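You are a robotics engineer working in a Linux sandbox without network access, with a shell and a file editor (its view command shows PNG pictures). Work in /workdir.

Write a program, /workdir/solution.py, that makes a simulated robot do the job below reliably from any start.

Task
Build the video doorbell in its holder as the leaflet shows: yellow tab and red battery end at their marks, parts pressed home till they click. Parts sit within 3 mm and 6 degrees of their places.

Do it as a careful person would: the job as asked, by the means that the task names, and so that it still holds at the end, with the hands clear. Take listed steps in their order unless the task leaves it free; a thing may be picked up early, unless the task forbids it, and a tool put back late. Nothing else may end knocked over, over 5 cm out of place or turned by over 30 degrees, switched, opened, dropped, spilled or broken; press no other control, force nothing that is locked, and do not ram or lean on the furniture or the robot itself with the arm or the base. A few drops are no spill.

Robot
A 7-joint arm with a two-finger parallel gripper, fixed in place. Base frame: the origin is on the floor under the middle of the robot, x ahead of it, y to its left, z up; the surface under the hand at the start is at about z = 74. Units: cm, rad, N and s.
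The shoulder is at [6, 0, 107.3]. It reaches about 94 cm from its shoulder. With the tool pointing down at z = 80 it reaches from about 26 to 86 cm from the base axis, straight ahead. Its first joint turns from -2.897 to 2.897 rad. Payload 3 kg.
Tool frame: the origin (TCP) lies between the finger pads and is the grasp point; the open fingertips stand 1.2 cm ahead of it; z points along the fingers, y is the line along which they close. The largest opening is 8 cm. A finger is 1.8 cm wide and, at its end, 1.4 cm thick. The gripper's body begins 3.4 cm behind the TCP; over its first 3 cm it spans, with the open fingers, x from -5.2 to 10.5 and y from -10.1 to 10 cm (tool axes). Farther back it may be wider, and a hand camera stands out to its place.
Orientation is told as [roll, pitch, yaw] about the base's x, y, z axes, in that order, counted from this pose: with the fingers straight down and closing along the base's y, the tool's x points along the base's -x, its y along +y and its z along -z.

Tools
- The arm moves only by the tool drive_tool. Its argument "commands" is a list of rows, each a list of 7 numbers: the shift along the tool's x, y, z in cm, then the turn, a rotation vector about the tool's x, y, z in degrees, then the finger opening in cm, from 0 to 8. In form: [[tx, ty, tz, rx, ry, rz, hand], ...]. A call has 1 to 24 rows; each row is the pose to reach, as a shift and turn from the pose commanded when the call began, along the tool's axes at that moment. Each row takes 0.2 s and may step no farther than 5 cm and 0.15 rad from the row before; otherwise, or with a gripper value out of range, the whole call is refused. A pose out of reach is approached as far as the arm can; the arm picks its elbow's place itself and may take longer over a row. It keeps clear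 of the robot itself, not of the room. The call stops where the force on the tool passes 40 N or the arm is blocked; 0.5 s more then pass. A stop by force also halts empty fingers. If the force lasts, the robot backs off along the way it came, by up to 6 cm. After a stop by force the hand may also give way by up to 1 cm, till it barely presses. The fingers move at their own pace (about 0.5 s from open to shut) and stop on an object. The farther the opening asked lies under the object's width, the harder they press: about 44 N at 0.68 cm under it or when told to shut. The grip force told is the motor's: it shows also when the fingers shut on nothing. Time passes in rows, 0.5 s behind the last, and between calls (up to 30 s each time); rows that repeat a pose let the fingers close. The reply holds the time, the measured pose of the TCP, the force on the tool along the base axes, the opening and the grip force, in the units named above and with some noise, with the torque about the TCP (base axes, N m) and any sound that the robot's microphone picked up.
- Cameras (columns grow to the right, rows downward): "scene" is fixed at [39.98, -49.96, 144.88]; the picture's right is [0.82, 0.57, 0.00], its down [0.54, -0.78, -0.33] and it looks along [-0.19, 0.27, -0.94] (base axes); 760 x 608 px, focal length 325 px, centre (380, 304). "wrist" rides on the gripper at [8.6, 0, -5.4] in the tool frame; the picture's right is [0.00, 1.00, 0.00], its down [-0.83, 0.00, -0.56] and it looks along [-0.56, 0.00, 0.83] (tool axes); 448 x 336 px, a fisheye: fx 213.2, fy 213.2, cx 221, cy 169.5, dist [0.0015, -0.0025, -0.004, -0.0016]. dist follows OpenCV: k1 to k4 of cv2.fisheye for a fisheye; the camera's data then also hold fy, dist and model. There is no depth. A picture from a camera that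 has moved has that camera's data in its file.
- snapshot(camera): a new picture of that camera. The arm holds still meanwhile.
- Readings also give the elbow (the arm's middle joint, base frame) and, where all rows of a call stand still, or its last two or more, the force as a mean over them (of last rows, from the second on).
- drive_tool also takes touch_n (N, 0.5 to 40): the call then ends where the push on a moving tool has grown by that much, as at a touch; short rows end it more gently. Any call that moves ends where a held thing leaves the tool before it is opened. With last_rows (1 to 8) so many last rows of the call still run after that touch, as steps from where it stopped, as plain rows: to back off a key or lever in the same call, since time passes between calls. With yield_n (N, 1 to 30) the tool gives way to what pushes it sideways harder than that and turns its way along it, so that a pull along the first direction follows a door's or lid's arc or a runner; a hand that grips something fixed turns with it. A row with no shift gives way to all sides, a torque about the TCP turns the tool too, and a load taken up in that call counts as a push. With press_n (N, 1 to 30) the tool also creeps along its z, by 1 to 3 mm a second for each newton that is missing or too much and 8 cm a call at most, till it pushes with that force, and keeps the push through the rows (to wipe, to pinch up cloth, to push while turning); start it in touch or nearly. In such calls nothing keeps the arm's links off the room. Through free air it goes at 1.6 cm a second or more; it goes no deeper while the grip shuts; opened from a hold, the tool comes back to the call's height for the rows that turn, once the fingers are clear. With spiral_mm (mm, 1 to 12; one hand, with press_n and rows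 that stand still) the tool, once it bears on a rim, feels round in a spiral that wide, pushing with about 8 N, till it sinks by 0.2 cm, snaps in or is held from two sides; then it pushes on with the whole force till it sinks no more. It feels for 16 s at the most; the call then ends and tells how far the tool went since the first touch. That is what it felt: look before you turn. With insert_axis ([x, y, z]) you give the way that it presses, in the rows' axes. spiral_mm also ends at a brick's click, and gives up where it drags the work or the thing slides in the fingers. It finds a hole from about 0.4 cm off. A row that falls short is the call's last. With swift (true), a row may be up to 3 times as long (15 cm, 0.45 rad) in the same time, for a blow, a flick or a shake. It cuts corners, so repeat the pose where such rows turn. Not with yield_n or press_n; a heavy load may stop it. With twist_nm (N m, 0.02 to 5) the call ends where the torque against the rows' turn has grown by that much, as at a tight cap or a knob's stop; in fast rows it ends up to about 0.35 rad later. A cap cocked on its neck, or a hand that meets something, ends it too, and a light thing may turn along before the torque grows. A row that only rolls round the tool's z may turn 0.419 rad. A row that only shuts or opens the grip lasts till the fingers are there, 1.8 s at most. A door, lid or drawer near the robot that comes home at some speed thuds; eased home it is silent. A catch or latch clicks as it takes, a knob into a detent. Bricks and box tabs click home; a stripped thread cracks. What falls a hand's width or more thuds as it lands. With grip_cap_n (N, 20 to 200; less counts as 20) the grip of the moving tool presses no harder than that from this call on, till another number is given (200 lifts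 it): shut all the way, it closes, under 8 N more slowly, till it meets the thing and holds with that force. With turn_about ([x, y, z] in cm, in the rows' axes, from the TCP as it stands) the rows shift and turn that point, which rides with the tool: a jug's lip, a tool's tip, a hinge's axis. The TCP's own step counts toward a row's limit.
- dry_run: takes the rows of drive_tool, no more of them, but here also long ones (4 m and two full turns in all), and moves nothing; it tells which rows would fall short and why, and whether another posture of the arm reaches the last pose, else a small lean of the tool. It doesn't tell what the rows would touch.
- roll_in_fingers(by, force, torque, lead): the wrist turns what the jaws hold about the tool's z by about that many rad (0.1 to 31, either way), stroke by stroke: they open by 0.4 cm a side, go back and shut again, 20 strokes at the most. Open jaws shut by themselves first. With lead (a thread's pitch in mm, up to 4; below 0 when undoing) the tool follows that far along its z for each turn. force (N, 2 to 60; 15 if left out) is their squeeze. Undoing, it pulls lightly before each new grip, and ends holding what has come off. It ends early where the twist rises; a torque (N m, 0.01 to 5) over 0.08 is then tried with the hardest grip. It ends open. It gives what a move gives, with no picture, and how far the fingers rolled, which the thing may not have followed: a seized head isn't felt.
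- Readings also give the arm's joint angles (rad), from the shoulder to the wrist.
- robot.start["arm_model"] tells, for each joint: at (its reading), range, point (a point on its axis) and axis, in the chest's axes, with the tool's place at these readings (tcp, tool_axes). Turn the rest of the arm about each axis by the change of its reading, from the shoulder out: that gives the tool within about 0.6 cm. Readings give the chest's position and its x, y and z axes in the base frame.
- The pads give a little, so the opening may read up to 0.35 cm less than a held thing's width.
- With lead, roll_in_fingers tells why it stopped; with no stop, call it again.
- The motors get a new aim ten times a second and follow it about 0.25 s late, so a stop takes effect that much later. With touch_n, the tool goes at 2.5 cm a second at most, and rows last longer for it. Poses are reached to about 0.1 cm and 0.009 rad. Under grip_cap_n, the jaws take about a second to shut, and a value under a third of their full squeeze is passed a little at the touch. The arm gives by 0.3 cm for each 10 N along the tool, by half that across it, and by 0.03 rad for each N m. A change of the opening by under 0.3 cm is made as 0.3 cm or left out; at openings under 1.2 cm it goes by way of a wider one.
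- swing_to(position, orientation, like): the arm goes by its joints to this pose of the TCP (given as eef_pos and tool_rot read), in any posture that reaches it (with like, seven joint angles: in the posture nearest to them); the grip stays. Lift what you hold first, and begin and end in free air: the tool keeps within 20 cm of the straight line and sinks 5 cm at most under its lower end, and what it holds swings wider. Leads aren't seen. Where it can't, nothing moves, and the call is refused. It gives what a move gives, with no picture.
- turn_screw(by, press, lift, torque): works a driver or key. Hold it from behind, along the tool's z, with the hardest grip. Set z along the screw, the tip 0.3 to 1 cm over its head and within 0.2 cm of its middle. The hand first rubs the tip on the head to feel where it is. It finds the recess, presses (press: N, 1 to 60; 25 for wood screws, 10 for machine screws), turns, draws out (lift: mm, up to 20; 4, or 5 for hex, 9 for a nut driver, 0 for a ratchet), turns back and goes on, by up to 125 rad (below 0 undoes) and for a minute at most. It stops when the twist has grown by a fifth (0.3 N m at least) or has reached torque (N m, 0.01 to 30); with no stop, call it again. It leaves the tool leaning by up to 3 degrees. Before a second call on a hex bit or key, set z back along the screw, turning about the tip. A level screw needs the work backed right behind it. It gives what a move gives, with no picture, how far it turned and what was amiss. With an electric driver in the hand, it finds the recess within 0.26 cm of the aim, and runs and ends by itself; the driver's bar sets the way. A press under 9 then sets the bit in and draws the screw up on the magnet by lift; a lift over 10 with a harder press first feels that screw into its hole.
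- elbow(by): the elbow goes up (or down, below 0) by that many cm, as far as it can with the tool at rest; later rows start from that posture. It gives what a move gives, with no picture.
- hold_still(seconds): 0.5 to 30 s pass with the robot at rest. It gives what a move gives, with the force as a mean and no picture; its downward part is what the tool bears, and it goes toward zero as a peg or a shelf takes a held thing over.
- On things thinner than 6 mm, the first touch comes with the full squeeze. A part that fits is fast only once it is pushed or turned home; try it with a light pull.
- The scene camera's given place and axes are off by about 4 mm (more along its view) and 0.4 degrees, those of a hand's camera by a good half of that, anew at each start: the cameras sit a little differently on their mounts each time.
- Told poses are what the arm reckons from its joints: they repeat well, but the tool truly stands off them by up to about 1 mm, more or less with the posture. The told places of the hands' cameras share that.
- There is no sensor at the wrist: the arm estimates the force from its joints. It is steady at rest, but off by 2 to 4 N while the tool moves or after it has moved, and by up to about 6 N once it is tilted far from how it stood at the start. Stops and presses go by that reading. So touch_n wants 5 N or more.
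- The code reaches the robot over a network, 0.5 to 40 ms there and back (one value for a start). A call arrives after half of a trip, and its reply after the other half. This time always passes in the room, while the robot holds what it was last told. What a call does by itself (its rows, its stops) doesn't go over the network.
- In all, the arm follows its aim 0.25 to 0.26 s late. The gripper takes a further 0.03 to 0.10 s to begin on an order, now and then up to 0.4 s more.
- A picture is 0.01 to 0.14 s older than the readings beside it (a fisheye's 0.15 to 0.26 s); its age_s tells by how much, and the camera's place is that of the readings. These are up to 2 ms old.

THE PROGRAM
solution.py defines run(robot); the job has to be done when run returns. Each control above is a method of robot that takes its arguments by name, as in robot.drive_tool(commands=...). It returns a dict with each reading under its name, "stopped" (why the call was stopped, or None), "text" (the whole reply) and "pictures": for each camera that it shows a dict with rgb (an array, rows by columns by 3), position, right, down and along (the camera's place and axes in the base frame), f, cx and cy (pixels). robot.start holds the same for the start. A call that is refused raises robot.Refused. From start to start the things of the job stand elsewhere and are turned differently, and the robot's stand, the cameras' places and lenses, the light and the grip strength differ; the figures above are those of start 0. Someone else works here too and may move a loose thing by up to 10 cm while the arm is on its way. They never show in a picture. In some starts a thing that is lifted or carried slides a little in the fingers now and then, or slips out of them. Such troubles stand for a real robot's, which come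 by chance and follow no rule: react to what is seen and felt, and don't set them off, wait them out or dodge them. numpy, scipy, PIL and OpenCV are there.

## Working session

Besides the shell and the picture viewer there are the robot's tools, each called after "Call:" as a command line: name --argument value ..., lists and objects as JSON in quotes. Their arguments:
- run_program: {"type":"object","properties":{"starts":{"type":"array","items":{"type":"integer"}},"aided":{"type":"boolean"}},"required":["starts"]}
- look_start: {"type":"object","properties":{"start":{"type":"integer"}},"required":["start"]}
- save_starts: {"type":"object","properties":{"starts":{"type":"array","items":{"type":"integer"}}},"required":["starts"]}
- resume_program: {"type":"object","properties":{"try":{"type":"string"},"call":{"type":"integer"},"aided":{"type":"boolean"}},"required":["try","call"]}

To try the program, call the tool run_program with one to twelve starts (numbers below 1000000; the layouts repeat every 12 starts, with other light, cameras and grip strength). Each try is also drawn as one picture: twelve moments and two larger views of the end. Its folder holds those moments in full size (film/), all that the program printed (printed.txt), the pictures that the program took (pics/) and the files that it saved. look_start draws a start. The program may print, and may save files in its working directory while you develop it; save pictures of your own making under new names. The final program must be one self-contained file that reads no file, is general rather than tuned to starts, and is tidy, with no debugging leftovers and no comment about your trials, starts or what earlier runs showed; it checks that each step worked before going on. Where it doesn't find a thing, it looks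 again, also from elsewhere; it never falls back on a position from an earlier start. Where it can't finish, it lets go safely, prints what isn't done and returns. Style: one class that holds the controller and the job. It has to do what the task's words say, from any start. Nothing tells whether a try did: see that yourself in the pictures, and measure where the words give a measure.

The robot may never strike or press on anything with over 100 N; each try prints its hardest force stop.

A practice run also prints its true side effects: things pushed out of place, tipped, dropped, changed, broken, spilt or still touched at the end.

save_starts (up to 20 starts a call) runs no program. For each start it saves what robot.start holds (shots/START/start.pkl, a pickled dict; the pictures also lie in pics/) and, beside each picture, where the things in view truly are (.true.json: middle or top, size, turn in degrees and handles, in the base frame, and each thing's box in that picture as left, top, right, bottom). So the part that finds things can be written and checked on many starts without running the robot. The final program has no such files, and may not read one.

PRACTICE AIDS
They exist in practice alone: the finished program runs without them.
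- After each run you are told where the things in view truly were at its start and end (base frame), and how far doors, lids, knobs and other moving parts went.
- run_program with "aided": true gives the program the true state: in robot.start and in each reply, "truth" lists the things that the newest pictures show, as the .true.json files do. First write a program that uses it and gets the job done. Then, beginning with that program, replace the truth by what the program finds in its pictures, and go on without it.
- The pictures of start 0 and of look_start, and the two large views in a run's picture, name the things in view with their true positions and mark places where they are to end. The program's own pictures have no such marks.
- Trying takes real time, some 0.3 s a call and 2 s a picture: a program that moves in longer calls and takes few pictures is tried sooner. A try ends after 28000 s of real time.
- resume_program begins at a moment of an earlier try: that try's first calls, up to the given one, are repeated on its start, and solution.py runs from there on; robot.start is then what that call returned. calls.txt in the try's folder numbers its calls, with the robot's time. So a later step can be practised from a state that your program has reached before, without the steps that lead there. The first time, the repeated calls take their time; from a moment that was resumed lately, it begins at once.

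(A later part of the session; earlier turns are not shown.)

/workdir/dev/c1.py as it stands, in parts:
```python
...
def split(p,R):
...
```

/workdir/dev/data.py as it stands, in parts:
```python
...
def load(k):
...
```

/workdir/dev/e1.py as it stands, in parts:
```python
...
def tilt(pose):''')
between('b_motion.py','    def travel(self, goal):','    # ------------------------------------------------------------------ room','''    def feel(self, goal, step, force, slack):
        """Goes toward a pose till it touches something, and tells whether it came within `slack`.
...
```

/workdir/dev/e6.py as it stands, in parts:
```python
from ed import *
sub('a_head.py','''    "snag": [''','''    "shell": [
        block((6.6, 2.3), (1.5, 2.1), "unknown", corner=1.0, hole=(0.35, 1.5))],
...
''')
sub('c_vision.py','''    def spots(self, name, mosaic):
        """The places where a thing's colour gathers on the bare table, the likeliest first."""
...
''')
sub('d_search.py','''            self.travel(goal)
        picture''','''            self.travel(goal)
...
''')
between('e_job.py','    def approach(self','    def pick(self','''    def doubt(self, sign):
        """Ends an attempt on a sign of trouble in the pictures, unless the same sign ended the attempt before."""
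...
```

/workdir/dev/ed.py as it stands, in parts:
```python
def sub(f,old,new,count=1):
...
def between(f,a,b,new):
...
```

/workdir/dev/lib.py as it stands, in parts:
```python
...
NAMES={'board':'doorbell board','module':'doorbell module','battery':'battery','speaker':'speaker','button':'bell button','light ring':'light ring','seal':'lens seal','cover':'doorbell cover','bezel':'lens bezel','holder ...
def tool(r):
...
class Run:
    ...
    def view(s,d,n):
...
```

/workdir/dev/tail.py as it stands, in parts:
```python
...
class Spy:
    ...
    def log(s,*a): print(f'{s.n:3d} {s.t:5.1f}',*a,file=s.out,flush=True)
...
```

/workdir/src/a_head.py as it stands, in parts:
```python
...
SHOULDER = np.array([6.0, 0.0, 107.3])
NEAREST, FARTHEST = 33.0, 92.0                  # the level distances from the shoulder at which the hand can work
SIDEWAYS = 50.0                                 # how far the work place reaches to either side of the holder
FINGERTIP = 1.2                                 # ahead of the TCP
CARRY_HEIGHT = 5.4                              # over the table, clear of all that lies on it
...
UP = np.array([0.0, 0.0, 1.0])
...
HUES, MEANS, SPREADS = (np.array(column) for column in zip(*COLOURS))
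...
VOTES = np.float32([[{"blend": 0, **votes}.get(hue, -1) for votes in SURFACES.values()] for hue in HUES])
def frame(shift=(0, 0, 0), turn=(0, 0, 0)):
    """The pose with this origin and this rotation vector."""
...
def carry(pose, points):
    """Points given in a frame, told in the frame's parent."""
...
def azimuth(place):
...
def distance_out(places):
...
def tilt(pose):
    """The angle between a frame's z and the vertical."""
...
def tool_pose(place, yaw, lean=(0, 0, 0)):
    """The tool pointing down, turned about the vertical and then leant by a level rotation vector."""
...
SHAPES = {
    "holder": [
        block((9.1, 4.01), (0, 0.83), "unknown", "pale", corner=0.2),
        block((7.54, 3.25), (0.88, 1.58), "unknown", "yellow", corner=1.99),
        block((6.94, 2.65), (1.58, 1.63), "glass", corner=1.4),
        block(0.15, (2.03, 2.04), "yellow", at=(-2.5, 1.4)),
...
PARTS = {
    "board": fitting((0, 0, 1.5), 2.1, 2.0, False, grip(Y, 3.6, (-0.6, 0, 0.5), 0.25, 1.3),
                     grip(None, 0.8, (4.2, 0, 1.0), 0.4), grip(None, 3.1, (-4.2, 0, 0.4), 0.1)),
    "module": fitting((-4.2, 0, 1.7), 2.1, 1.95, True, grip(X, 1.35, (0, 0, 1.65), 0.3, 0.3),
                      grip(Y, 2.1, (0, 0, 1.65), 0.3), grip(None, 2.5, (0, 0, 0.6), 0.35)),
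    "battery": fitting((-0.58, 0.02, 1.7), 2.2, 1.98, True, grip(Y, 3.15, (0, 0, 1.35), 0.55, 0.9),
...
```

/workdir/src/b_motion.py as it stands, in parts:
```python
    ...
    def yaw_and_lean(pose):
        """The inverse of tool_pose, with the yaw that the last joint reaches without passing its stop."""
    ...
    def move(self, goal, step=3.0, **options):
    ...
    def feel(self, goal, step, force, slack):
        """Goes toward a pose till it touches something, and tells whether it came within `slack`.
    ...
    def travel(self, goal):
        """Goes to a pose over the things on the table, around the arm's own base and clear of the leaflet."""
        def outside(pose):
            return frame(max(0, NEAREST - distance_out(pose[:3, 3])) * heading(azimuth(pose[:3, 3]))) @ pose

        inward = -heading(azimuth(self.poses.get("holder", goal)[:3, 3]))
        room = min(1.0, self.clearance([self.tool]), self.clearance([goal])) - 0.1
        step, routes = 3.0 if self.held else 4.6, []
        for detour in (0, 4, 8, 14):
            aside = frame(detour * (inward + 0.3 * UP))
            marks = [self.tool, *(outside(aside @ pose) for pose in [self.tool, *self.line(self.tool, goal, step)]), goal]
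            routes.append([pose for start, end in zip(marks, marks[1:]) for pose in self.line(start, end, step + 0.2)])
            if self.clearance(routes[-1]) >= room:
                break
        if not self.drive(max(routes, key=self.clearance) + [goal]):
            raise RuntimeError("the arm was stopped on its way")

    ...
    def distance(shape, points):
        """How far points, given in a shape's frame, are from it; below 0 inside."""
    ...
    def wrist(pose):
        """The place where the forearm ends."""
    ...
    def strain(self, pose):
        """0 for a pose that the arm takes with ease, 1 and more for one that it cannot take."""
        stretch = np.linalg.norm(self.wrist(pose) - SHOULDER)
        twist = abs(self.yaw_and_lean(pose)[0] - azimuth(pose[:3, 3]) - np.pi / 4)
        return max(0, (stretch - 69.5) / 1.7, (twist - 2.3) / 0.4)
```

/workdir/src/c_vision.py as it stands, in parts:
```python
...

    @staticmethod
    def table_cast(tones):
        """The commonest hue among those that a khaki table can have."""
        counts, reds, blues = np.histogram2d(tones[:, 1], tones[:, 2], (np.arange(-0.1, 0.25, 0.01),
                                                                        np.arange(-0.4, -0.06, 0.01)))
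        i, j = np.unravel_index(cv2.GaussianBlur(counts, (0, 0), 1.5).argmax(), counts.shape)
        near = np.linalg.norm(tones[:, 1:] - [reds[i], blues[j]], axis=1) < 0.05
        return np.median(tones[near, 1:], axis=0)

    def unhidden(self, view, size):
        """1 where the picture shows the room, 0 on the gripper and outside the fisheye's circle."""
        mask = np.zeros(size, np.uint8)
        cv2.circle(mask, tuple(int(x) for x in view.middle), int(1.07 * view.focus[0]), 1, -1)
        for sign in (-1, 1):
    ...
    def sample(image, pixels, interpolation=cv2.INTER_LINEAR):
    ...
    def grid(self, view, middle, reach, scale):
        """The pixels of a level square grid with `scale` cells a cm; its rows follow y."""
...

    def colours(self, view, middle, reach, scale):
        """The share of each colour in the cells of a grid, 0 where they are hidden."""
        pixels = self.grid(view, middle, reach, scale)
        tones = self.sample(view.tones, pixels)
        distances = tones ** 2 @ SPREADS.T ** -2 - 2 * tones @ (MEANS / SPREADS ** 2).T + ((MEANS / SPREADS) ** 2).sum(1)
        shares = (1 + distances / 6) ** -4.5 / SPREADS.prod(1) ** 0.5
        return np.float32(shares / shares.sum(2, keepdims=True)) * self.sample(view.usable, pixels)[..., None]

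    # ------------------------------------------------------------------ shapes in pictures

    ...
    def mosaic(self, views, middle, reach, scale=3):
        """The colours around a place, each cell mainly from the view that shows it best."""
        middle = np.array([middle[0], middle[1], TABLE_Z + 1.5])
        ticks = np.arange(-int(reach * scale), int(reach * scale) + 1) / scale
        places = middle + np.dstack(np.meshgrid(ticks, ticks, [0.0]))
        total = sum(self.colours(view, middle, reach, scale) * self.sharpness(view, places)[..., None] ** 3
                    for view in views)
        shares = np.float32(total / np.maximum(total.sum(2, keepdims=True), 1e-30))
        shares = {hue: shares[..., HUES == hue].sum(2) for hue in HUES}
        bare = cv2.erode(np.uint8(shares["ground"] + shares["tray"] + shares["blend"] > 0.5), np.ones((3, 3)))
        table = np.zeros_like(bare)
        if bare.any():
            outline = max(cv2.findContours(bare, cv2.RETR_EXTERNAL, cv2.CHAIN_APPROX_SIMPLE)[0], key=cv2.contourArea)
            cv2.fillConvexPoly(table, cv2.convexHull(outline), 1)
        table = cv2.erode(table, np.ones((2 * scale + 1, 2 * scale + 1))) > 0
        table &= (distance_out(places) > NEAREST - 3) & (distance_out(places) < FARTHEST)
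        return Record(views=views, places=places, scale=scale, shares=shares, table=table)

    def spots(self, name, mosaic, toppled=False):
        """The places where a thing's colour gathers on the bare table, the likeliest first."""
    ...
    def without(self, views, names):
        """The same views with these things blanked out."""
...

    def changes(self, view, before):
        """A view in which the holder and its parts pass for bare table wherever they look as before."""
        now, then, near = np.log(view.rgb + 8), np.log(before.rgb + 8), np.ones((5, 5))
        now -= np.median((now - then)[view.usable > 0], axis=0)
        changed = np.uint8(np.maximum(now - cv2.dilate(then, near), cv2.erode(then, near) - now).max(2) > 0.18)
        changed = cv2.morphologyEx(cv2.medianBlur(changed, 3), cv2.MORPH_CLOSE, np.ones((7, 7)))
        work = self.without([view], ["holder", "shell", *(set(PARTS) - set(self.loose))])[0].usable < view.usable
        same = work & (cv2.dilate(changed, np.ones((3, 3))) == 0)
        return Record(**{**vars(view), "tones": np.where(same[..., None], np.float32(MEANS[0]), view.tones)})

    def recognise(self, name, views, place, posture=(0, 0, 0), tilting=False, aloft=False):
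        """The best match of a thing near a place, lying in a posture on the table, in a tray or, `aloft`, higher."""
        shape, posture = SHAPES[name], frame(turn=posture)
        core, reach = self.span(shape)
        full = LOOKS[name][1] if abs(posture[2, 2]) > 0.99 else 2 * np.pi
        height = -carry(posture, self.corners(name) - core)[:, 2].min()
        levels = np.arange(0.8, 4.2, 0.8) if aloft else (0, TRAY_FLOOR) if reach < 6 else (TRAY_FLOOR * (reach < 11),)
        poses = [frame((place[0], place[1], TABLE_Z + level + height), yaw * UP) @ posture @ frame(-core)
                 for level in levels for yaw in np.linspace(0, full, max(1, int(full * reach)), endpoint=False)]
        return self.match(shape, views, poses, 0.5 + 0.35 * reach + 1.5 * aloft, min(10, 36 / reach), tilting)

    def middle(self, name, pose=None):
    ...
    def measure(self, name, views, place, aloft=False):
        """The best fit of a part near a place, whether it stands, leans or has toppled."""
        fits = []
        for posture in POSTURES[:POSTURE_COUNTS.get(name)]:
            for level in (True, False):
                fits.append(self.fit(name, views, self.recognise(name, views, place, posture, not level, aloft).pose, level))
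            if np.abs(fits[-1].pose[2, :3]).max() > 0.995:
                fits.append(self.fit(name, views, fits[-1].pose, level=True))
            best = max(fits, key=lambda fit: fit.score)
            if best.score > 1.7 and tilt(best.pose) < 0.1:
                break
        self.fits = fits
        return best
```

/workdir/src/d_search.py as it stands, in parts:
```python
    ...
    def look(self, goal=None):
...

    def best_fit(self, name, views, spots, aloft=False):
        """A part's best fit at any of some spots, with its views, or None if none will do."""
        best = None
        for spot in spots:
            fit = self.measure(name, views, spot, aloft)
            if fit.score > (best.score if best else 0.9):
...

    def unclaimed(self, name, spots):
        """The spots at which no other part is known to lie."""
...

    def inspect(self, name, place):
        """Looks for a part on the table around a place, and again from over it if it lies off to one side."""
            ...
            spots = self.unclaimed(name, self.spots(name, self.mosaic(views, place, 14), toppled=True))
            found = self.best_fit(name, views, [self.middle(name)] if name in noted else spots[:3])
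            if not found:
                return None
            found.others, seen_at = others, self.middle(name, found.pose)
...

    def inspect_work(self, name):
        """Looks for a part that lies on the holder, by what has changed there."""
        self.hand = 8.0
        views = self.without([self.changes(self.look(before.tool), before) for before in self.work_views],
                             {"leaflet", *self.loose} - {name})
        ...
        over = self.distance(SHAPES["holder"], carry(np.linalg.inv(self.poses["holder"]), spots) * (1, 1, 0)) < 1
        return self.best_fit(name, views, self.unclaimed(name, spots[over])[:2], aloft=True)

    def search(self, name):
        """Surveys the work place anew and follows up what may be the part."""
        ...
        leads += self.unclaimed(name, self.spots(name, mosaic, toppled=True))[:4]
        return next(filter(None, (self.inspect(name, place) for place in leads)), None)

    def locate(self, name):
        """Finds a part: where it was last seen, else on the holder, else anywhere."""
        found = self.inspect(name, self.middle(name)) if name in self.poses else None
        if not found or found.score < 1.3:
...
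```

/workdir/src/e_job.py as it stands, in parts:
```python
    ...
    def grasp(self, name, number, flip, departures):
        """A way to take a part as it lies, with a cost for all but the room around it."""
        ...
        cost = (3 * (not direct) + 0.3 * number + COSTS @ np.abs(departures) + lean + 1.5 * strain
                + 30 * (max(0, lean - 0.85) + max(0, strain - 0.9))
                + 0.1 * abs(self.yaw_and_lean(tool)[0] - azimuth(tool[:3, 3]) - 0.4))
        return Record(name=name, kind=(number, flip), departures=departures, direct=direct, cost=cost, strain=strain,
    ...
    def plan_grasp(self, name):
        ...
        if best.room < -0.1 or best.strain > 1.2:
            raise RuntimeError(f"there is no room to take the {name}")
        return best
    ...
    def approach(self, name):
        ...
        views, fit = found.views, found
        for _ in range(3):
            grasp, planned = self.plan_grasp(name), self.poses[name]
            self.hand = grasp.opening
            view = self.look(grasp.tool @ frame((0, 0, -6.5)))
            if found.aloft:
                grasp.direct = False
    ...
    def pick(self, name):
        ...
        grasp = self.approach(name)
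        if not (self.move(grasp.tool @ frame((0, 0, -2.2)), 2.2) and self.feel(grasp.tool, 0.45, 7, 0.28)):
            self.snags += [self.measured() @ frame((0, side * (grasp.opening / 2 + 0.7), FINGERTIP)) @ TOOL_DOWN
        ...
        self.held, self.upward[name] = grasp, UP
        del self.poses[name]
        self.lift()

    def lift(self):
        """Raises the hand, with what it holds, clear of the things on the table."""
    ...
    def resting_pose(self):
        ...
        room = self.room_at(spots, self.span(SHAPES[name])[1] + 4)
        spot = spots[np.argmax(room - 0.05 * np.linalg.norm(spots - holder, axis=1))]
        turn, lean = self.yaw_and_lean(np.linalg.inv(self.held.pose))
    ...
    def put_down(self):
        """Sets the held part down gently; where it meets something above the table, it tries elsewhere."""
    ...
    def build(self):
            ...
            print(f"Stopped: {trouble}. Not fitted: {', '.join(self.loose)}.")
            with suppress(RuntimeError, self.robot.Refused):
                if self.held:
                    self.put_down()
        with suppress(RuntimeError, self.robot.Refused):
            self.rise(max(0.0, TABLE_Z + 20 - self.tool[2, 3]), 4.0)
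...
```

```bash
cd /workdir/dev; cat ed.py lib.py build.py tail.py stress.py u22.py sm.py; ls /workdir /workdir/tries 2>/dev/null | head -80
```

```text
def sub(f,old,new,count=1):
    p='/workdir/src/'+f; s=open(p).read()
    assert s.count(old)>=1,(f,old[:60]); assert count!=1 or s.count(old)==1,('many',old[:60])
    open(p,'w').write(s.replace(old,new))
def between(f,a,b,new):
    p='/workdir/src/'+f; s=open(p).read(); i=s.index(a); j=s.index(b,i) if b else len(s)
    open(p,'w').write(s[:i]+new+s[j:])
import os
if os.path.exists('/workdir/v/a.png'): os.remove('/workdir/v/a.png')
import sys,glob,time
from geo import save,grid,gam
from data import *
src=''.join(open(f).read() for f in sorted(glob.glob('/workdir/src/[a-e]_*.py')))
exec(compile(src,'src','exec'))
NAMES={'board':'doorbell board','module':'doorbell module','battery':'battery','speaker':'speaker','button':'bell button','light ring':'light ring','seal':'lens seal','cover':'doorbell cover','bezel':'lens bezel','holder':'doorbell shell'}
def tool(r):
    M=frame(r['eef_pos']); M[:3,:3]=Rotation.from_euler('xyz',r['tool_rot']).as_matrix(); return M@TOOL_DOWN
def views(k):
    P,T,R=load(k); d=Doorbell(Record(start=R['survey_0'])); V={}
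    for n in ['survey_2']+list(P):
        if n!='scene': V[n]=d.develop(P[n],tool(R[n]),R[n]['opening']); V[n].raw=P[n]['rgb']
    return d,V,T
def tpose(T,n):
    t=T[NAMES[n]]; return frame([*t['centre'][:2],74 if n=='holder' else t['foot_top_z'][0]],[0,0,np.radians(t['yaw'])])
PAL=np.array([[150,140,100],[110,100,70],[255,150,150],[200,110,110],[255,0,255],[0,0,0],[60,0,0],[255,255,255],[0,160,0],[0,0,255],[0,220,220],[220,0,0],[230,170,0],[255,255,0]],'f4')
def classimg(v):
    s=(1+(((v.tones[:,:,None]-MEANS)/SPREADS)**2).sum(3)/6)**-4.5/SPREADS.prod(1)**.5; s/=s.sum(2,keepdims=True)
    return ((s@PAL)*(.5+.5*v.usable[...,None])).astype('u1')
def show(d,shape,pose,v,half=None,n=220):
    core,reach=d.span(shape); half=half or reach*.8; c=carry(pose,core); o=d.eye(v); D=np.linalg.norm(c-o); z=(c-o)/D
    r=unit((v.tool@d.mount)[:3,0]-z*(z@(v.tool@d.mount)[:3,0])); dn=np.cross(z,r)
    a,b=np.meshgrid(np.linspace(-half,half,n),np.linspace(-half,half,n))
    im=gam(d.sample(v.raw,d.project(v,c+a[...,None]*r+b[...,None]*dn),cv2.INTER_CUBIC),.65).copy()
    pts,found,nor,w=d.trace(shape,pose,v,1.5)
    if len(pts):
      miss=((d.project(v,carry(pose,pts))-found)*nor).sum(1)
      q=carry(pose,pts)-o; q*=D/(q@z)[:,None]
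      for a,b,m,ww in zip(q@r,q@dn,miss,w): cv2.circle(im,(int((half+a)/2/half*(n-1)*16),int((half+b)/2/half*(n-1)*16)),10,(0,255,0) if ww>0 and abs(m)<.7 else (255,0,255),-1,cv2.LINE_AA,4)
    return im
def calib(d,V,T):
    H=[V[f'holder_{i}'] for i in range(7)]
    p,s=d.refine(SHAPES['holder'],H,tpose(T,'holder'),[1,1,.5,.01,.01,.1],radii=(8,6,4,3,2,1.5,1.5),calibrate=True)
    return p,s
def calib(d,V,T):
    H=[V[f'holder_{i}'] for i in range(7)]
    return d.refine(SHAPES['holder'],H,tpose(T,'holder'),[1,1,.003,.003,.003,.1],radii=(8,6,4,3,2,1.5,1.5),calibrate=True)
def dims(name,cases,spread,calibrate=False,damp=.25,radius=2.5,fixed=(),quiet=False,gain=1.3):
    """cases: (d,views,pose). Linear regression of the block dimensions."""
    shape=SHAPES[name]+[b.hole for b in SHAPES[name] if b.hole]; nb=len(shape); K=7; H=np.eye(nb*K)/damp**2; g=np.zeros(nb*K); cnt=np.zeros(nb); allm=[]
    for i,j in fixed: H[i*K+j,i*K+j]=1e9
    allp=np.vstack([b.rims.reshape(-1,3) for b in shape]); who=np.concatenate([[(i,k,j) for k in (0,1) for j in range(len(b.normals))] for i,b in enumerate(shape)])
    for d,vs,pose in cases:
        Js=[];Ds=[];ms=[];ws=[]
        for v in vs:
            pts,found,nor,w=d.trace(SHAPES[name],pose,v,radius)
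            if not len(pts): continue
            f=lambda P,M=pose,mo=None:((d.project(v,carry(M,P),mo)-found)*nor).sum(1)
            m=f(pts); G=np.stack([(f(pts+1e-4*e)-m)/1e-4 for e in np.eye(3)],1)
            J=[(f(pts,pose@frame(1e-4*e[:3],1e-4*e[3:]))-m)/1e-4 for e in np.eye(6)]
            if calibrate: J+=[(f(pts,pose,d.mount@frame(1e-4*e[:3],1e-4*e[3:]))-m)/1e-4 for e in np.eye(6)]
            D=np.zeros((len(pts),nb*K)); dist=np.linalg.norm((pts[:,None]-allp)*[30,30,1],axis=2)
            for r,(i,k,j) in enumerate(who[dist.argmin(1)]):
                b=shape[i]; n=b.normals[j]; s=np.sign(np.round(pts[r,:2]-b.at,6)); o=i*K; cnt[i]+=w[r]>0
                if b.half[0]==b.half[1]==b.corner: D[r,o]=G[r]@n
                else:
                    D[r,o]=G[r,0]*s[0]*(abs(n[0])>1e-6); D[r,o+1]=G[r,1]*s[1]*(abs(n[1])>1e-6)
                    if min(abs(n[:2]))>1e-6: D[r,o+2]=G[r,:2]@(n[:2]-s)
                if dist[r].min()<1e-6: D[r,o+3+k]=G[r,2]
                if np.any(b.at): D[r,o+5:o+7]=G[r,:2]
            Js.append(np.array(J).T);Ds.append(D);ms.append(m);ws.append(w/(1+(m/.8)**2)); allm.append(m[w>0])
        J,D,m,w=map(np.concatenate,(Js,Ds,ms,ws)); sp=np.r_[spread,[.3]*3+[.01]*3] if calibrate else np.array(spread)
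        A=np.linalg.inv(J.T*w@J+np.diag(sp**-2.)); B=D.T*w@J
        H+=D.T*w@D-B@A@B.T; g+=D.T@(w*m)-B@A@(J.T@(w*m))
    x=-np.linalg.solve(H,g).reshape(nb,K); sd=np.sqrt(np.diag(np.linalg.inv(H))).reshape(nb,K)
    if not quiet: print(name,'median miss',np.round(np.median(np.abs(np.concatenate(allm))),2))
    for i,(b,dx,s,c) in enumerate(zip(list(shape),x,sd,cnt)):
        cur=np.r_[b.half,b.corner,b.heights,b.at]; new=cur+np.clip(dx*gain,-.1,.1)*(s<.08)
        if np.ptp(b.heights)<.06: new[3]=new[4]-np.ptp(b.heights)
        circ=b.half[0]==b.half[1]==b.corner
        shape[i]=block(new[0] if circ else tuple(new[:2]),tuple(new[3:5]),LABELS[b.side],LABELS[b.top],at=tuple(new[5:]),corner=max(.02,min(new[2],*new[:2])) if b.corner>.06 else .05)
        shape[i].hole=b.hole; b.__dict__.update(shape[i].__dict__)
        if not quiet: print('  ',i,LABELS[b.side],int(c),' '.join(f'{n}={a:.2f}{e:+.2f}' for n,a,e,q in zip(['hx','hy','r','z0','z1','x','y'],cur,dx,s) if q<.08))
import json
from PIL import Image
class Run:
    def __init__(s,name):
        s.dir=f'/workdir/runs/{name}/'; s.shots,s.calls=pickle.load(open(s.dir+'log.pkl','rb')); s.by={x['n']:x for x in s.shots}; s.files=dict(zip(s.by,sorted(glob.glob(s.dir+'pics/*_wrist.png'),key=lambda f:int(f.split('/')[-1].split('_')[0]))[1:]))
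    def pic(s,n):
        f=s.files[n][:-4]; p=json.load(open(f+'.json')); p['rgb']=np.array(Image.open(f+'.png').convert('RGB')); return p
    def state(s,n):
        x=s.by[n]; d=Doorbell(Record(start=dict(eef_pos=[50,0,90],tool_rot=[0,0,0],opening=x['opening'])))
        d.tool=x['tool']; d.cast=x['cast']; d.mount=x['mount']; d.poses=dict(x['poses']); d.trays=list(x['trays']); d.loose=list(x['loose']); d.assembly=x['assembly']; return d
    def view(s,d,n):
        x=s.by[n]; p=s.pic(n); v=d.develop(p,x['tool'],x['opening']); v.raw=p['rgb']; return v
    def pc(s,a,b):
        for n,tag,rows,o,r in s.calls:
            if a<=n<=b: print(n,tag,rows,o,'t',r['time'],np.round(np.array(r['eef_pos'])-[0,0,74],2),'F',np.round(r['force']),'o',r['opening'],'g',r['grasp_force'],(r['stopped'] or '')[:40],r.get('heard',''))
def recal(R,n):
    """State of an old run (told-camera convention) with a new calibration."""
    d=R.state(n)
    if abs(d.mount[0,3])<4:
        d.mount=None; H=[R.view(d,x['n']) for x in R.shots if x['tag']=='calibrate']
        h,s=d.refine(SHAPES['holder'],H,d.poses['holder'],(1,1,.003,.003,.003,.1),(8,6,4,3,2,1.5,1.5),calibrate=True); d.poses['holder']=d.assembly=h; d.sup=s
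    return d
import glob,sys
s=''.join(open(f).read() for f in sorted(glob.glob('/workdir/src/[a-e]_*.py')))
for t in sys.argv[1:]: s+=open('/workdir/dev/'+t+'.py').read()
compile(s,'s','exec'); open('/workdir/solution.py','w').write(s); print(len(s.splitlines()),'lines')


# ======================= development tail =======================
import pickle, time, traceback
NAMES={'board':'doorbell board','module':'doorbell module','battery':'battery','speaker':'speaker','button':'bell button','light ring':'light ring','seal':'lens seal','cover':'doorbell cover','bezel':'lens bezel','holder':'doorbell shell'}
class Spy:
    def __init__(s,robot): s.r=robot; s.start=robot.start; s.Refused=robot.Refused; s.truth={}; s.n=0; s.calls=[]; s.out=open('trace.txt','w'); s.t=0; s.tag=''
    def log(s,*a): print(f'{s.n:3d} {s.t:5.1f}',*a,file=s.out,flush=True)
    def know(s,r):
        s.n+=1; s.t=r.get('time',s.t); s.now=r.get('truth') or []
        for t in s.now: s.truth[t['name']]=t
        return r
    def elbow(s,**k):
        r=s.know(s.r.elbow(**k)); s.log('   elbow',r['joint angles'][2],r['stopped'] or ''); return r
    def snapshot(s,**k): return s.know(s.r.snapshot(**k))
    def drive_tool(s,**k):
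        r=s.know(s.r.drive_tool(**k)); o={a:b for a,b in k.items() if a!='commands'}
        s.calls.append((s.n,s.tag,len(k['commands']),o,{a:b for a,b in r.items() if a not in('pictures','wrist','scene','truth')}))
        odd=[str(v)[:90] for a,v in r.items() if (a.startswith('out of') or a=='heard' or a=='stopped') and v]
        if odd or 'press_n' in o: s.log('   call',s.tag,o,odd,'F',np.round(r['force']),'z %.2f o %.2f'%(r['eef_pos'][2]-74,r['opening']),'h %.2f'%s.d.height() if s.d.held and s.tag=='insert' and False else '')
        return r
def six(M): return ' '.join(f'{x:.2f}' for x in M[:3,3])+' |'+' '.join(f'{x:.1f}' for x in Rotation.from_matrix(M[:3,:3]).as_rotvec(degrees=True))
class Dev(Doorbell):
    def __init__(s,robot):
        s.spy=Spy(robot); s.spy.d=s; s.shots=[]; s.name=''; super().__init__(s.spy); s.log=s.spy.log
        for m in ('take_stock','calibrate','survey','inspect','inspect_work','pick','has_slid','insert','review','put_down','release'): s.tagged(m)
    def tagged(s,m):
        f=getattr(s,m)
        def g(*a,**k):
            old,s.spy.tag=s.spy.tag,m
            try: return f(*a,**k)
            except RuntimeError as e:
                if not getattr(e,'seen',0): s.log('!!',m,e); e.seen=1
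                raise
            finally: s.spy.tag=old
        setattr(s,m,g)
    def look(s,goal=None):
        v=super().look(goal)
        s.shots.append(dict(n=s.spy.n,tag=s.spy.tag,name=s.name,tool=v.tool,opening=v.opening,cast=s.cast,mount=s.mount,held=s.held and s.held.pose.copy(),poses=dict(s.poses),trays=list(s.trays),loose=list(s.loose),assembly=s.poses.get('holder'),upward=dict(s.upward),truth=s.spy.now))
        return v
    def err(s,name,pose):
        t=s.spy.truth.get(NAMES[name])
        if not t: return ''
        e=s.middle(name,pose)-t['centre']; y=np.degrees(wrap(np.arctan2(pose[1,0],pose[0,0])-np.radians(t['yaw']))) if LOOKS[name][1] else 0
        return f'[err {e[0]:.1f} {e[1]:.1f} {e[2]:.1f} y{y:.0f} true tilt {t["tilt"]}]'
    def rel(s,name):
        t=s.spy.truth.get(NAMES[name]); h=s.spy.truth.get(NAMES['holder'])
        if not t or not h: return ''
        e=carry(frame(turn=-np.radians(h['yaw'])*UP),np.array(t['centre'])-h['centre'])
        return f'[true {e[0]:.1f} {e[1]:.1f} z{t["foot_top_z"][0]-74:.1f} y{np.degrees(wrap(np.radians(t["yaw"]-h["yaw"]))):.0f} t{t["tilt"]}]'
    def take_stock(s):
        super().take_stock(); s.log('holder',six(s.poses['holder']),s.err('holder',s.poses['holder']),'mount',six(s.mount),'trays',len(s.trays),'missing',[n for n in [*PARTS,'leaflet'] if n not in s.poses])
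    def install(s,name):
        s.name=name; s.log('==',name); super().install(name)
    def inspect(s,name,place):
        r=super().inspect(name,place)
        s.log(' inspect',np.round(place[:2],1),r and f'score {r.score:.2f} level {r.level} z {r.pose[2,3]-74:.2f} tilt {np.degrees(tilt(r.pose)):.0f} '+s.err(name,r.pose)); return r
    def plan_grasp(s,name):
        g=super().plan_grasp(name); s.plan=f'direct {g.direct} cost {g.cost:.1f} lean {180-np.degrees(tilt(g.tool)):.0f} pitch {180-np.degrees(tilt(g.pose)):.0f} strain {s.strain(g.tool):.1f} room {g.room:.2f} kind {g.kind[0]} '+s.err(name,s.poses[name]); return g
    def pick(s,name):
        s.plan=''
        try: super().pick(name)
        finally: s.log(' pick',s.plan,'o',s.reading['opening'])
    def steadiness(s,*a):
        r=super().steadiness(*a); s.log(' steady %.2f'%r); return r
    def inspect_work(s,name):
        r=super().inspect_work(name)
        s.log(' inspect_work',r and f'score {r.score:.2f} z {r.pose[2,3]-74:.2f} tilt {np.degrees(tilt(r.pose)):.0f} '+s.err(name,r.pose)); return r
    def measure(s,name,views,place,*a):
        r=super().measure(name,views,place,*a)
        if len(views)>2: s.log('  rival score %.2f level %s tilt %.0f'%(r.score,r.level,np.degrees(tilt(r.pose))))
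        return r
    def height(s):
        h=super().height(); P=np.linalg.inv(s.seat(s.held.name))@s.measured()@s.held.pose
        if s.spy.n!=getattr(s,'said',0): s.log('   at',f'h {h:.2f} xy {P[0,3]:.2f} {P[1,3]:.2f} F {s.reading["force"][2]:.0f}'); s.said=s.spy.n
        return h
    def insert(s,*a,**k):
        super().insert(*a,**k); s.height(); s.log(' insert True')
    def review(s,name):
        s.revs=[]
        try: super().review(name)
        finally: s.log(' review',s.rel(name),s.revs); s.revs=None
    revs=None
    def match(s,shape,views,poses,*a,**k):
        r=super().match(shape,views,poses,*a,**k)
        if s.revs is not None: s.revs.append('agree %.2f '%r.agreement+six(np.linalg.inv(s.seat(s.name))@poses[0]))
        return r
    def put_down(s):
        n=s.held.name; super().put_down(); s.log(' put_down tilt %.0f'%np.degrees(tilt(s.poses[n])),'lowest %.2f'%(carry(s.poses[n],s.corners(n))[:,2].min()-74))
def run(robot):
    d=Dev(robot); t=time.time()
    try: d.build()
    except Exception: print(traceback.format_exc()[-700:])
    d.log('end',round(time.time()-t),'s real',round(time.process_time()),'cpu')
    pickle.dump((d.shots,d.spy.calls),open('log.pkl','wb'))

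class Stress(Dev):
    """lets each part fall once over the assembly"""
    done=set()
    def insert(s):
        name=s.held.name
        if not hasattr(s,'rng'): s.rng=np.random.default_rng(int(abs(s.robot.start['pictures']['wrist']['rgb'].astype(int).sum())))
        if name not in s.done and s.rng.random()<PROB:
            s.done.add(name); seat=s.seat(name); off=np.r_[s.rng.uniform(-1,1,2)*(3.5,2.5),CARRY_HEIGHT+.3-PARTS[name].seat[2]]
            g=seat@frame(off,(0,0,s.rng.uniform(-.3,.3)))@np.linalg.inv(s.held.pose); s.travel(g); s.log(' DROP',off.round(1))
            s.hand=s.held.opening; s.held=None; s.stay(5); s.poses[name]=frame((*s.tool[:2,3],TABLE_Z)); raise RuntimeError('dropped')
        super().insert()
PROB=.6
def run(robot):
    d=Stress(robot); t=time.time()
    try: d.build()
    except Exception: print(traceback.format_exc()[-700:])
    d.log('end',round(time.time()-t),'s real',round(time.process_time()),'cpu')
    pickle.dump((d.shots,d.spy.calls),open('log.pkl','wb'))
from up import *
def work(R,name,k=0):
    S=[x for x in R.shots if x['name']==name and x['tag']=='inspect_work'][2*k:2*k+2]; d=R.state(S[0]['n'])
    ref=[x for x in R.shots if x['n']<S[0]['n'] and x['tag'] in('review','take_stock')]
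    B=[R.view(d,min(ref[-4:],key=lambda r:np.abs(r['tool']-x['tool']).sum())['n']) for x in S]
    t=[t for x in S for t in x['truth'] if t['name']==NAMES[name]][0]
    return d,[R.view(d,x['n']) for x in S],B,t
if __name__=='__main__':
  rows=[]
  for run,name in (('021_start49','speaker'),('021_start55','speaker'),('021_start56','button'),('021_start49','module')):
    R=Run(run); d,V,B,t=work(R,name); c=np.array(t['centre']); ims=[]
    for v,b in zip(V,B):
        w=d.changes(v,b); ims+=[crop(d,b,c,3.5,150),crop(d,v,c,3.5,150)]; w.raw=classimg(w); ims.append(crop(d,w,c,3.5,150))
    rows.append(np.hstack(ims))
  R=Run('021_start49'); x=[x for x in R.shots if x['name']=='speaker' and x['tag']=='pick'][2]
  im=np.vstack(rows); p=cv2.resize(R.pic(x['n'])['rgb'],(300,225)); print(x['tool'][:3,3],x['poses']['speaker'][:3,3])
  Image.fromarray(np.hstack([im,np.pad(p,((0,375),(0,0),(0,0)))])).save('/workdir/v/a.png')
import sys,glob,re,numpy as np
from lib import *
for f in sorted(sum((glob.glob(f'/workdir/runs/{r}*/trace.txt') for r in sys.argv[1:]),[])):
    t=open(f).read(); o=[]
    for sec in t.split('== ')[1:]:
        name=sec.split('\n')[0]; ev=''
        for l in sec.split('\n'):
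            if ' pick ' in l and '!!' not in l: ev+='D' if 'direct True' in l else 'n' if 'direct False' in l else '?'
            if '!!' in l: ev+='!'+('slip' if 'slipped' in l else 'slid' if 'slid' in l else 'close' if 'close' in l else 'snag' if 'met' in l else 'home' if 'home' in l else 'sit' if 'sit in' in l else 'room' if 'room' in l else 'moved' if 'where' in l else 'sight' if 'sight' in l else 'X')+' '
            if 'call insert' in l: ev+='s' if 'spiral' in l else 'p' if 'press_n' in l else ''
            if 'inspect_work' in l and 'call' not in l: ev+='W' if 'score' in l else 'w'
            if 'DROP' in l: ev+='v'
            m=re.search(r'inspect.* true tilt (\d+)',l)
            if m and int(m[1])>35: ev+=f'<{m[1]}>'
            if "'pop'" in l: ev+='POP'
            m=re.search(r' steady (\S+)',l)
            if m and float(m[1])<.9: ev+=f'({m[1]})'
            if ' review ' in l and l.count('agree')>1: ev+='R2'
            if 'call survey' in l or 'call inspect' in l or 'call pick {}' in l or 'call review' in l or 'call release' in l: ev+='#'
        o.append(name[:3]+':'+ev)
    print(f.split('/')[-2],t.strip().split('\n')[-1].split()[1]+'s',' '.join(o))
/workdir:
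dev
pics
runs
shots
solution.py
src
start0
v
```

```bash
cd /workdir/dev; export OMP_NUM_THREADS=1 OPENBLAS_NUM_THREADS=1
python - <<'E'
from ed import *
sub('c_vision.py','''        table &= (distance_out(places) > NEAREST - 3) & (distance_out(places) < FARTHEST)
''','''        table &= (distance_out(places) > NEAREST - 2) & (distance_out(places) < FARTHEST)
        if "holder" in self.poses:
            table &= np.linalg.norm(places - self.poses["holder"][:3, 3], axis=2) < WORK_RADIUS
''')
sub('a_head.py','''SIDEWAYS = 50.0                                 # how far the work place reaches to either side of the holder
''','''WORK_RADIUS = 60.0                              # how far from the holder a part may lie
SIDEWAYS = 50.0                                 # how far the hand may look from either side of the holder
''')
sub('a_head.py','''NEAREST, FARTHEST =''','''UPPER_ARM, FOREARM = 32.7, 39.3
NEAREST, FARTHEST =''')
between('b_motion.py','        stretch = np.linalg.norm(self.wrist(pose) - SHOULDER)',None,'''        reach = self.wrist(pose) - SHOULDER
        stretch = np.linalg.norm(reach)
        forearm = np.arccos(min(1, (stretch ** 2 + FOREARM ** 2 - UPPER_ARM ** 2) / (2 * stretch * FOREARM)))
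        backward = forearm - np.arccos(pose[:3, 2] @ reach / stretch)
        twist = abs(self.yaw_and_lean(pose)[0] - azimuth(pose[:3, 3]) - np.pi / 4)
        return max(0, (stretch - 69.5) / 1.7, (twist - 2.3) / 0.4, (backward - 0.1) / 0.22)
''')
sub('b_motion.py','''            raise RuntimeError("the arm was stopped on its way")''','''            self.move(tool_pose(self.tool[:3, 3] + 3 * UP, self.yaw_and_lean(self.tool)[0]))
            raise RuntimeError("the arm was stopped on its way")''')
sub('e_job.py','''                + 30 * (max(0, lean - 0.85) + max(0, strain - 0.9))
''','''                + 6 * max(0, abs(pitch) - 0.8) + 30 * (max(0, lean - 0.85) + max(0, strain - 0.9))
''')
sub('e_job.py','''            raise RuntimeError(f"there is no room to take the {name}")''','''            self.snags.clear()
            raise RuntimeError(f"there is no room to take the {name}")''')
sub('e_job.py','''        if not (self.move(grasp.tool @ frame((0, 0, -2.2)), 2.2) and self.feel(grasp.tool, 0.45, 7, 0.28)):''','''        slack = 0.28 if grasp.direct else 0.6
        if not (self.move(grasp.tool @ frame((0, 0, -2.2)), 2.2) and self.feel(grasp.tool, 0.45, 7, slack)):''')
sub('e_job.py','''        del self.poses[name]
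        self.lift()''','''        del self.poses[name]
        self.snags.clear()
        self.lift()''')
sub('e_job.py','''        spot = spots[np.argmax(room - 0.05 * np.linalg.norm(spots - holder, axis=1))]''','''        spot = spots[np.argmax(room - 0.05 * np.linalg.norm(spots - holder, axis=1) + self.random.uniform(0, 0.2, len(room)))]''')
sub('e_job.py','''            with suppress(RuntimeError, self.robot.Refused):
                if self.held:
                    self.put_down()
        with suppress(RuntimeError, self.robot.Refused):''','''        for _ in range(3):
            with suppress(RuntimeError, self.robot.Refused):
                if self.held:
                    self.put_down()
        with suppress(RuntimeError, self.robot.Refused):''')
E
python - <<'E'
from lib import *
import json
ds=[]
for k in range(12):
    P,T,R=load(k)
    h=np.array(T[NAMES['holder']]['centre'])
    d=[(distance_out(np.array(T[NAMES[n]]['centre'])),np.linalg.norm(np.array(T[NAMES[n]]['centre'])-h)) for n in PARTS]
    print(k,round(distance_out(h)),np.min(d,0).round(),np.max(d,0).round())
E
python u22.py
```

```text
[  5.59 -61.62  81.54] [  6.87896108 -57.40818719  75.28753978]Traceback (most recent call last):
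  File "<stdin>", line 5, in <module>
  File "/workdir/dev/data.py", line 3, in load
    L=pickle.load(open(glob.glob(f'/workdir/runs/01[34]_start{k}/log.pkl')[0],'rb')); T={}; trays=[]
                       ~~~~~~~~~~~~~~~~~~~~~~~~~~~~~~~~~~~~~~~~~~~~~~~~~~~^^^
IndexError: list index out of range
```

View /workdir/v/a.png

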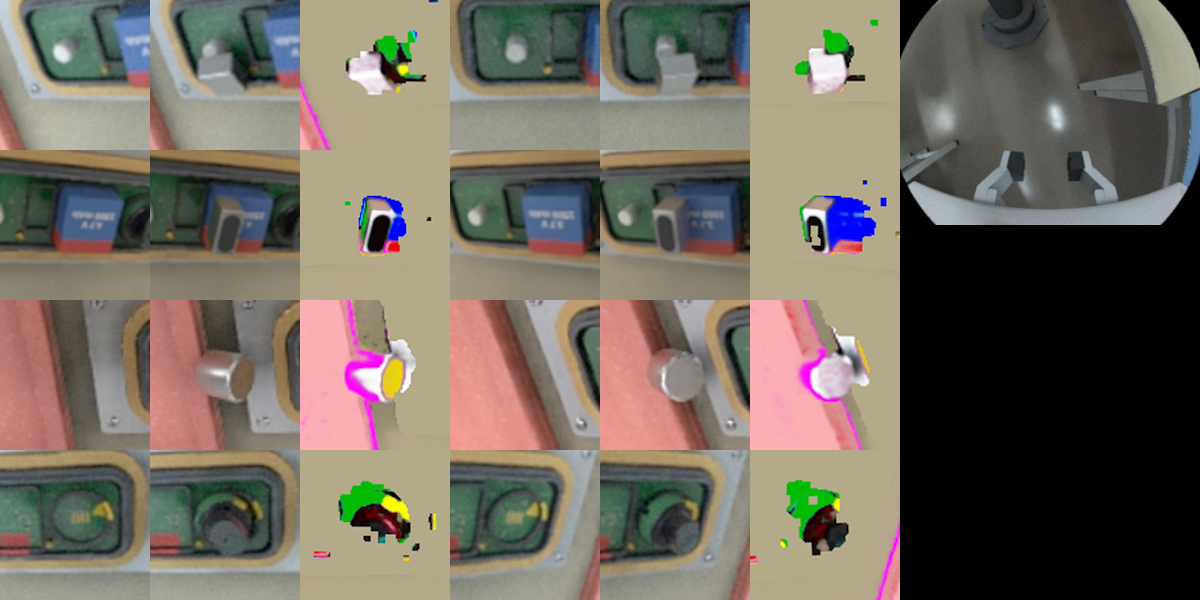

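```bash
cd /workdir/dev; export OMP_NUM_THREADS=1 OPENBLAS_NUM_THREADS=1
python - <<'E'
from ed import *
between('c_vision.py','    def colours(self, view','    # ------------------------------------------------------------------ shapes in','''    @staticmethod
    def classify(tones):
        """The share of each colour in each of some tones."""
        distances = tones ** 2 @ SPREADS.T ** -2 - 2 * tones @ (MEANS / SPREADS ** 2).T + ((MEANS / SPREADS) ** 2).sum(1)
        shares = (1 + distances / 6) ** -4.5 / SPREADS.prod(1) ** 0.5
        return np.float32(shares / shares.sum(2, keepdims=True))

    def colours(self, view, middle, reach, scale):
        """The share of each colour in the cells of a grid, 0 where they are hidden."""
        pixels = self.grid(view, middle, reach, scale)
        return self.classify(self.sample(view.tones, pixels)) * self.sample(view.usable, pixels)[..., None]

''')
between('c_vision.py','    def changes(self, view','    def recognise','''    def changes(self, name, view, before):
        """A view in which the holder and its parts pass for bare table, except where a part's colours are new."""
        now, then, near = np.log(view.rgb + 8), np.log(before.rgb + 8), np.ones((5, 5))
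        now -= np.median((now - then)[view.usable > 0], axis=0)
        changed = np.uint8(np.maximum(now - cv2.dilate(then, near), cv2.erode(then, near) - now).max(2) > 0.18)
        changed = cv2.morphologyEx(cv2.medianBlur(changed, 3), cv2.MORPH_CLOSE, np.ones((7, 7)))
        own = VOTES[:, [label for part in SHAPES[name] for label in (part.side, part.top)]].max(1) > 0.5
        new = (cv2.dilate(changed, np.ones((3, 3))) > 0) & (self.classify(view.tones) @ own > 0.3)
        work = self.without([view], ["holder", "shell", *(set(PARTS) - set(self.loose))])[0].usable < view.usable
        return Record(**{**vars(view), "tones": np.where((work & ~new)[..., None], np.float32(MEANS[0]), view.tones)})

''')
sub('d_search.py','self.changes(self.look(before.tool), before)','self.changes(name, self.look(before.tool), before)')
E
cat > u23.py <<'E'
from u22 import *
import re
rows=[]
for f in sorted(glob.glob('/workdir/runs/02[1-9]_start*/log.pkl')):
  run=f.split('/')[-2]; R=Run(run)
  for name in PARTS:
    S=[x for x in R.shots if x['name']==name and x['tag']=='inspect_work']
    for k in range(min(2,len(S)//2)):
      try: d,V,B,t=work(R,name,k)
      except IndexError: continue
      c=np.array(t['centre'])
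      if d.distance(SHAPES['holder'],carry(np.linalg.inv(d.poses['holder']),c[None])*(1,1,0))[0]>1.5: continue
      it=iter(V); d.work_views=B; d.look=lambda g: next(it); d.upward=S[2*k].get('upward',{})
      r=d.inspect_work(name)
      print(run,name,k,'true tilt',t['tilt'],'z %.1f'%(c[2]-74),r and ('score %.2f tilt %.0f'%(r.score,np.degrees(tilt(r.pose))),np.round(d.middle(name,r.pose)-c,1)))
E
python u23.py; cat data.py | head -20; ls /workdir/shots | head -30
```

```text
021_start49 module 0 true tilt 15 z 3.0 ('score 0.92 tilt 0', array([ 0.2,  0.3, -0.2]))
021_start49 speaker 0 true tilt 102 z 2.9 None
021_start49 speaker 1 true tilt 102 z 2.9 ('score 0.99 tilt 90', array([-0.6,  0.2, -0.2]))
021_start53 board 0 true tilt 0 z 2.8 ('score 1.34 tilt 0', array([-0., -0.,  0.]))
021_start53 module 0 true tilt 0 z 3.1 ('score 1.03 tilt 1', array([-0.1, -0.1, -0. ]))
021_start53 battery 0 true tilt 0 z 2.9 ('score 1.73 tilt 4', array([ 0. , -0. ,  0.1]))
021_start53 button 0 true tilt 23 z 3.0 ('score 1.59 tilt 18', array([-0. , -0.1,  0. ]))
021_start55 module 0 true tilt 0 z 2.7 ('score 1.24 tilt 0', array([ 0., -0.,  0.]))
021_start55 speaker 0 true tilt 0 z 4.2 ('score 1.29 tilt 0', array([ 0. , -0.1,  0.1]))
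021_start55 speaker 1 true tilt 0 z 4.2 ('score 1.22 tilt 0', array([-0. , -0. ,  0.1]))
021_start56 battery 0 true tilt 11 z 3.0 ('score 1.71 tilt 11', array([-0.1,  0.1,  0. ]))
021_start56 button 0 true tilt 62 z 1.7 None
021_start56 button 1 true tilt 62 z 1.7 None
import glob,pickle,numpy as np
def load(k):
    L=pickle.load(open(glob.glob(f'/workdir/runs/01[34]_start{k}/log.pkl')[0],'rb')); T={}; trays=[]
    for l in L:
        for t in l['truth'] or []:
            if t['name']=='kit tray':
                if not any(np.hypot(*(np.array(t['centre'])-u['centre'])[:2])<3 for u in trays): trays.append(t)
            else: T[t['name']]=t
    T['trays']=trays
    return {l['name']:l['pic'] for l in L},T,{l['name']:l['read'] for l in L}
0
1
10
11
2
3
4
5
6
7
8
9
```

```bash
cd /workdir/dev; export OMP_NUM_THREADS=1 OPENBLAS_NUM_THREADS=1
python - <<'E'
from ed import *
between('d_search.py','    def best_fit(self','    def unclaimed','''    @staticmethod
    def best_of(fits, least=0.0):
        """The best of some fits, made one by one till one is convincing, or None if none will do."""
        best = None
        for fit in filter(None, fits):
            if fit.score > (best.score if best else least):
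                best = fit
            if fit.score > 1.35:
                break
        return best

''')
sub('d_search.py','''            found = self.best_fit(name, views, [self.middle(name)] if name in noted else spots[:3])
''','''            spots = [self.middle(name)] if name in noted else spots[:3]
            found = self.best_of((self.measure(name, views, spot) for spot in spots), 0.9)
''')
sub('d_search.py','''        return self.best_fit(name, views, self.unclaimed(name, spots[over])[:2], aloft=True)
''','''        spots = self.unclaimed(name, spots[over])[:2]
        return self.best_of((self.measure(name, views, spot, aloft=True) for spot in spots), 0.75)
''')
sub('d_search.py','''        return next(filter(None, (self.inspect(name, place) for place in leads)), None)''','''        return self.best_of(self.inspect(name, place) for place in leads)''')
between('d_search.py','        found = self.inspect(name, self.middle(name)) if name in self.poses else None','        if not found:\n            raise RuntimeError(f"the {name} is not in sight")','''        def fits():
            if name in self.poses:
                yield self.inspect(name, self.middle(name))
            yield self.inspect_work(name)
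            yield self.search(name)

        found = self.best_of(fits())
''')
sub('c_vision.py','''        self.fits = fits
        return best''','''        best.views, best.aloft = views, aloft
        return best''')
sub('d_search.py','''        """Finds a part: where it was last seen, else on the holder, else anywhere."""
''','''        """Finds a part: where it was last seen, else on the holder, else anywhere."""
''')
E
python u23.py | grep -E "speaker|button"
python - <<'E'
from lib import *
import json
for k in range(12):
    T=json.load(open(glob.glob(f'/workdir/shots/{k}/**/*scene*.true.json',recursive=True)[0]))
    T={t['name']:t for t in (T if isinstance(T,list) else T['things'])}
    h=np.array(T[NAMES['holder']]['centre'])
    d=[(distance_out(np.array(T[NAMES[n]]['centre'])),np.linalg.norm(np.array(T[NAMES[n]]['centre'])-h)) for n in PARTS if NAMES[n] in T]
    print(k,len(d),round(distance_out(h)),np.min(d,0).round(),np.max(d,0).round())
E
grep -h " inspect " /workdir/runs/019*/trace.txt | grep -o "score [0-9.]*" | awk '{print $2}' | sort -n | head -20 | tr '\n' ' '
```

```text
021_start49 speaker 0 true tilt 102 z 2.9 ('score 0.81 tilt 91', array([-0.5,  0.2, -0.3]))
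021_start49 speaker 1 true tilt 102 z 2.9 ('score 0.99 tilt 90', array([-0.6,  0.2, -0.2]))
021_start53 button 0 true tilt 23 z 3.0 ('score 1.59 tilt 18', array([-0. , -0.1,  0. ]))
021_start55 speaker 0 true tilt 0 z 4.2 ('score 1.29 tilt 0', array([ 0. , -0.1,  0.1]))
021_start55 speaker 1 true tilt 0 z 4.2 ('score 1.22 tilt 0', array([-0. , -0. ,  0.1]))
021_start56 button 0 true tilt 62 z 1.7 ('score 0.76 tilt 138', array([ 0.9, -0.6, -0.7]))
021_start56 button 1 true tilt 62 z 1.7 None
1.34 1.35 1.37 1.41 1.44 1.45 1.45 1.48 1.48 1.48 1.48 1.49 1.50 1.50 1.50 1.51 1.51 1.51 1.51 1.51 Traceback (most recent call last):
  File "<stdin>", line 6, in <module>
KeyError: 'doorbell shell'
```

```bash
cd /workdir/dev; export OMP_NUM_THREADS=1 OPENBLAS_NUM_THREADS=1
python - <<'E'
from lib import *
for f in sorted(glob.glob('/workdir/runs/019*/log.pkl')):
    R=Run(f.split('/')[-2]); x=[x for x in R.shots if x['name']=='board'][0]; P=x['poses']; h=P['holder'][:3,3]
    d=[(distance_out(P[n][:3,3]),np.linalg.norm(P[n][:3,3]-h)) for n in PARTS if n in P]
    print(f.split('/')[-2],len(d),round(distance_out(h)),np.min(d,0).round(),np.max(d,0).round())
E
python build.py tail
```

```text
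019_start36 9 58 [37.  9.] [74. 36.]
019_start37 9 55 [34. 12.] [73. 35.]
019_start38 9 61 [34. 10.] [75. 40.]
019_start39 8 62 [42. 10.] [79. 37.]
019_start40 9 66 [31. 10.] [84. 52.]
019_start41 9 55 [41. 13.] [67. 38.]
019_start42 9 62 [50.  8.] [74. 45.]
019_start43 9 62 [46.  8.] [75. 42.]
019_start44 9 55 [42.  9.] [69. 43.]
019_start45 9 55 [45. 11.] [79. 37.]
019_start46 9 62 [52.  7.] [85. 44.]
019_start47 9 62 [50.  9.] [75. 38.]
1411 lines
```

```bash
cd /workdir/dev; sed -i 's/NEAREST - 2/NEAREST - 4/' ../src/c_vision.py; python build.py tail
```

```text
1411 lines
```

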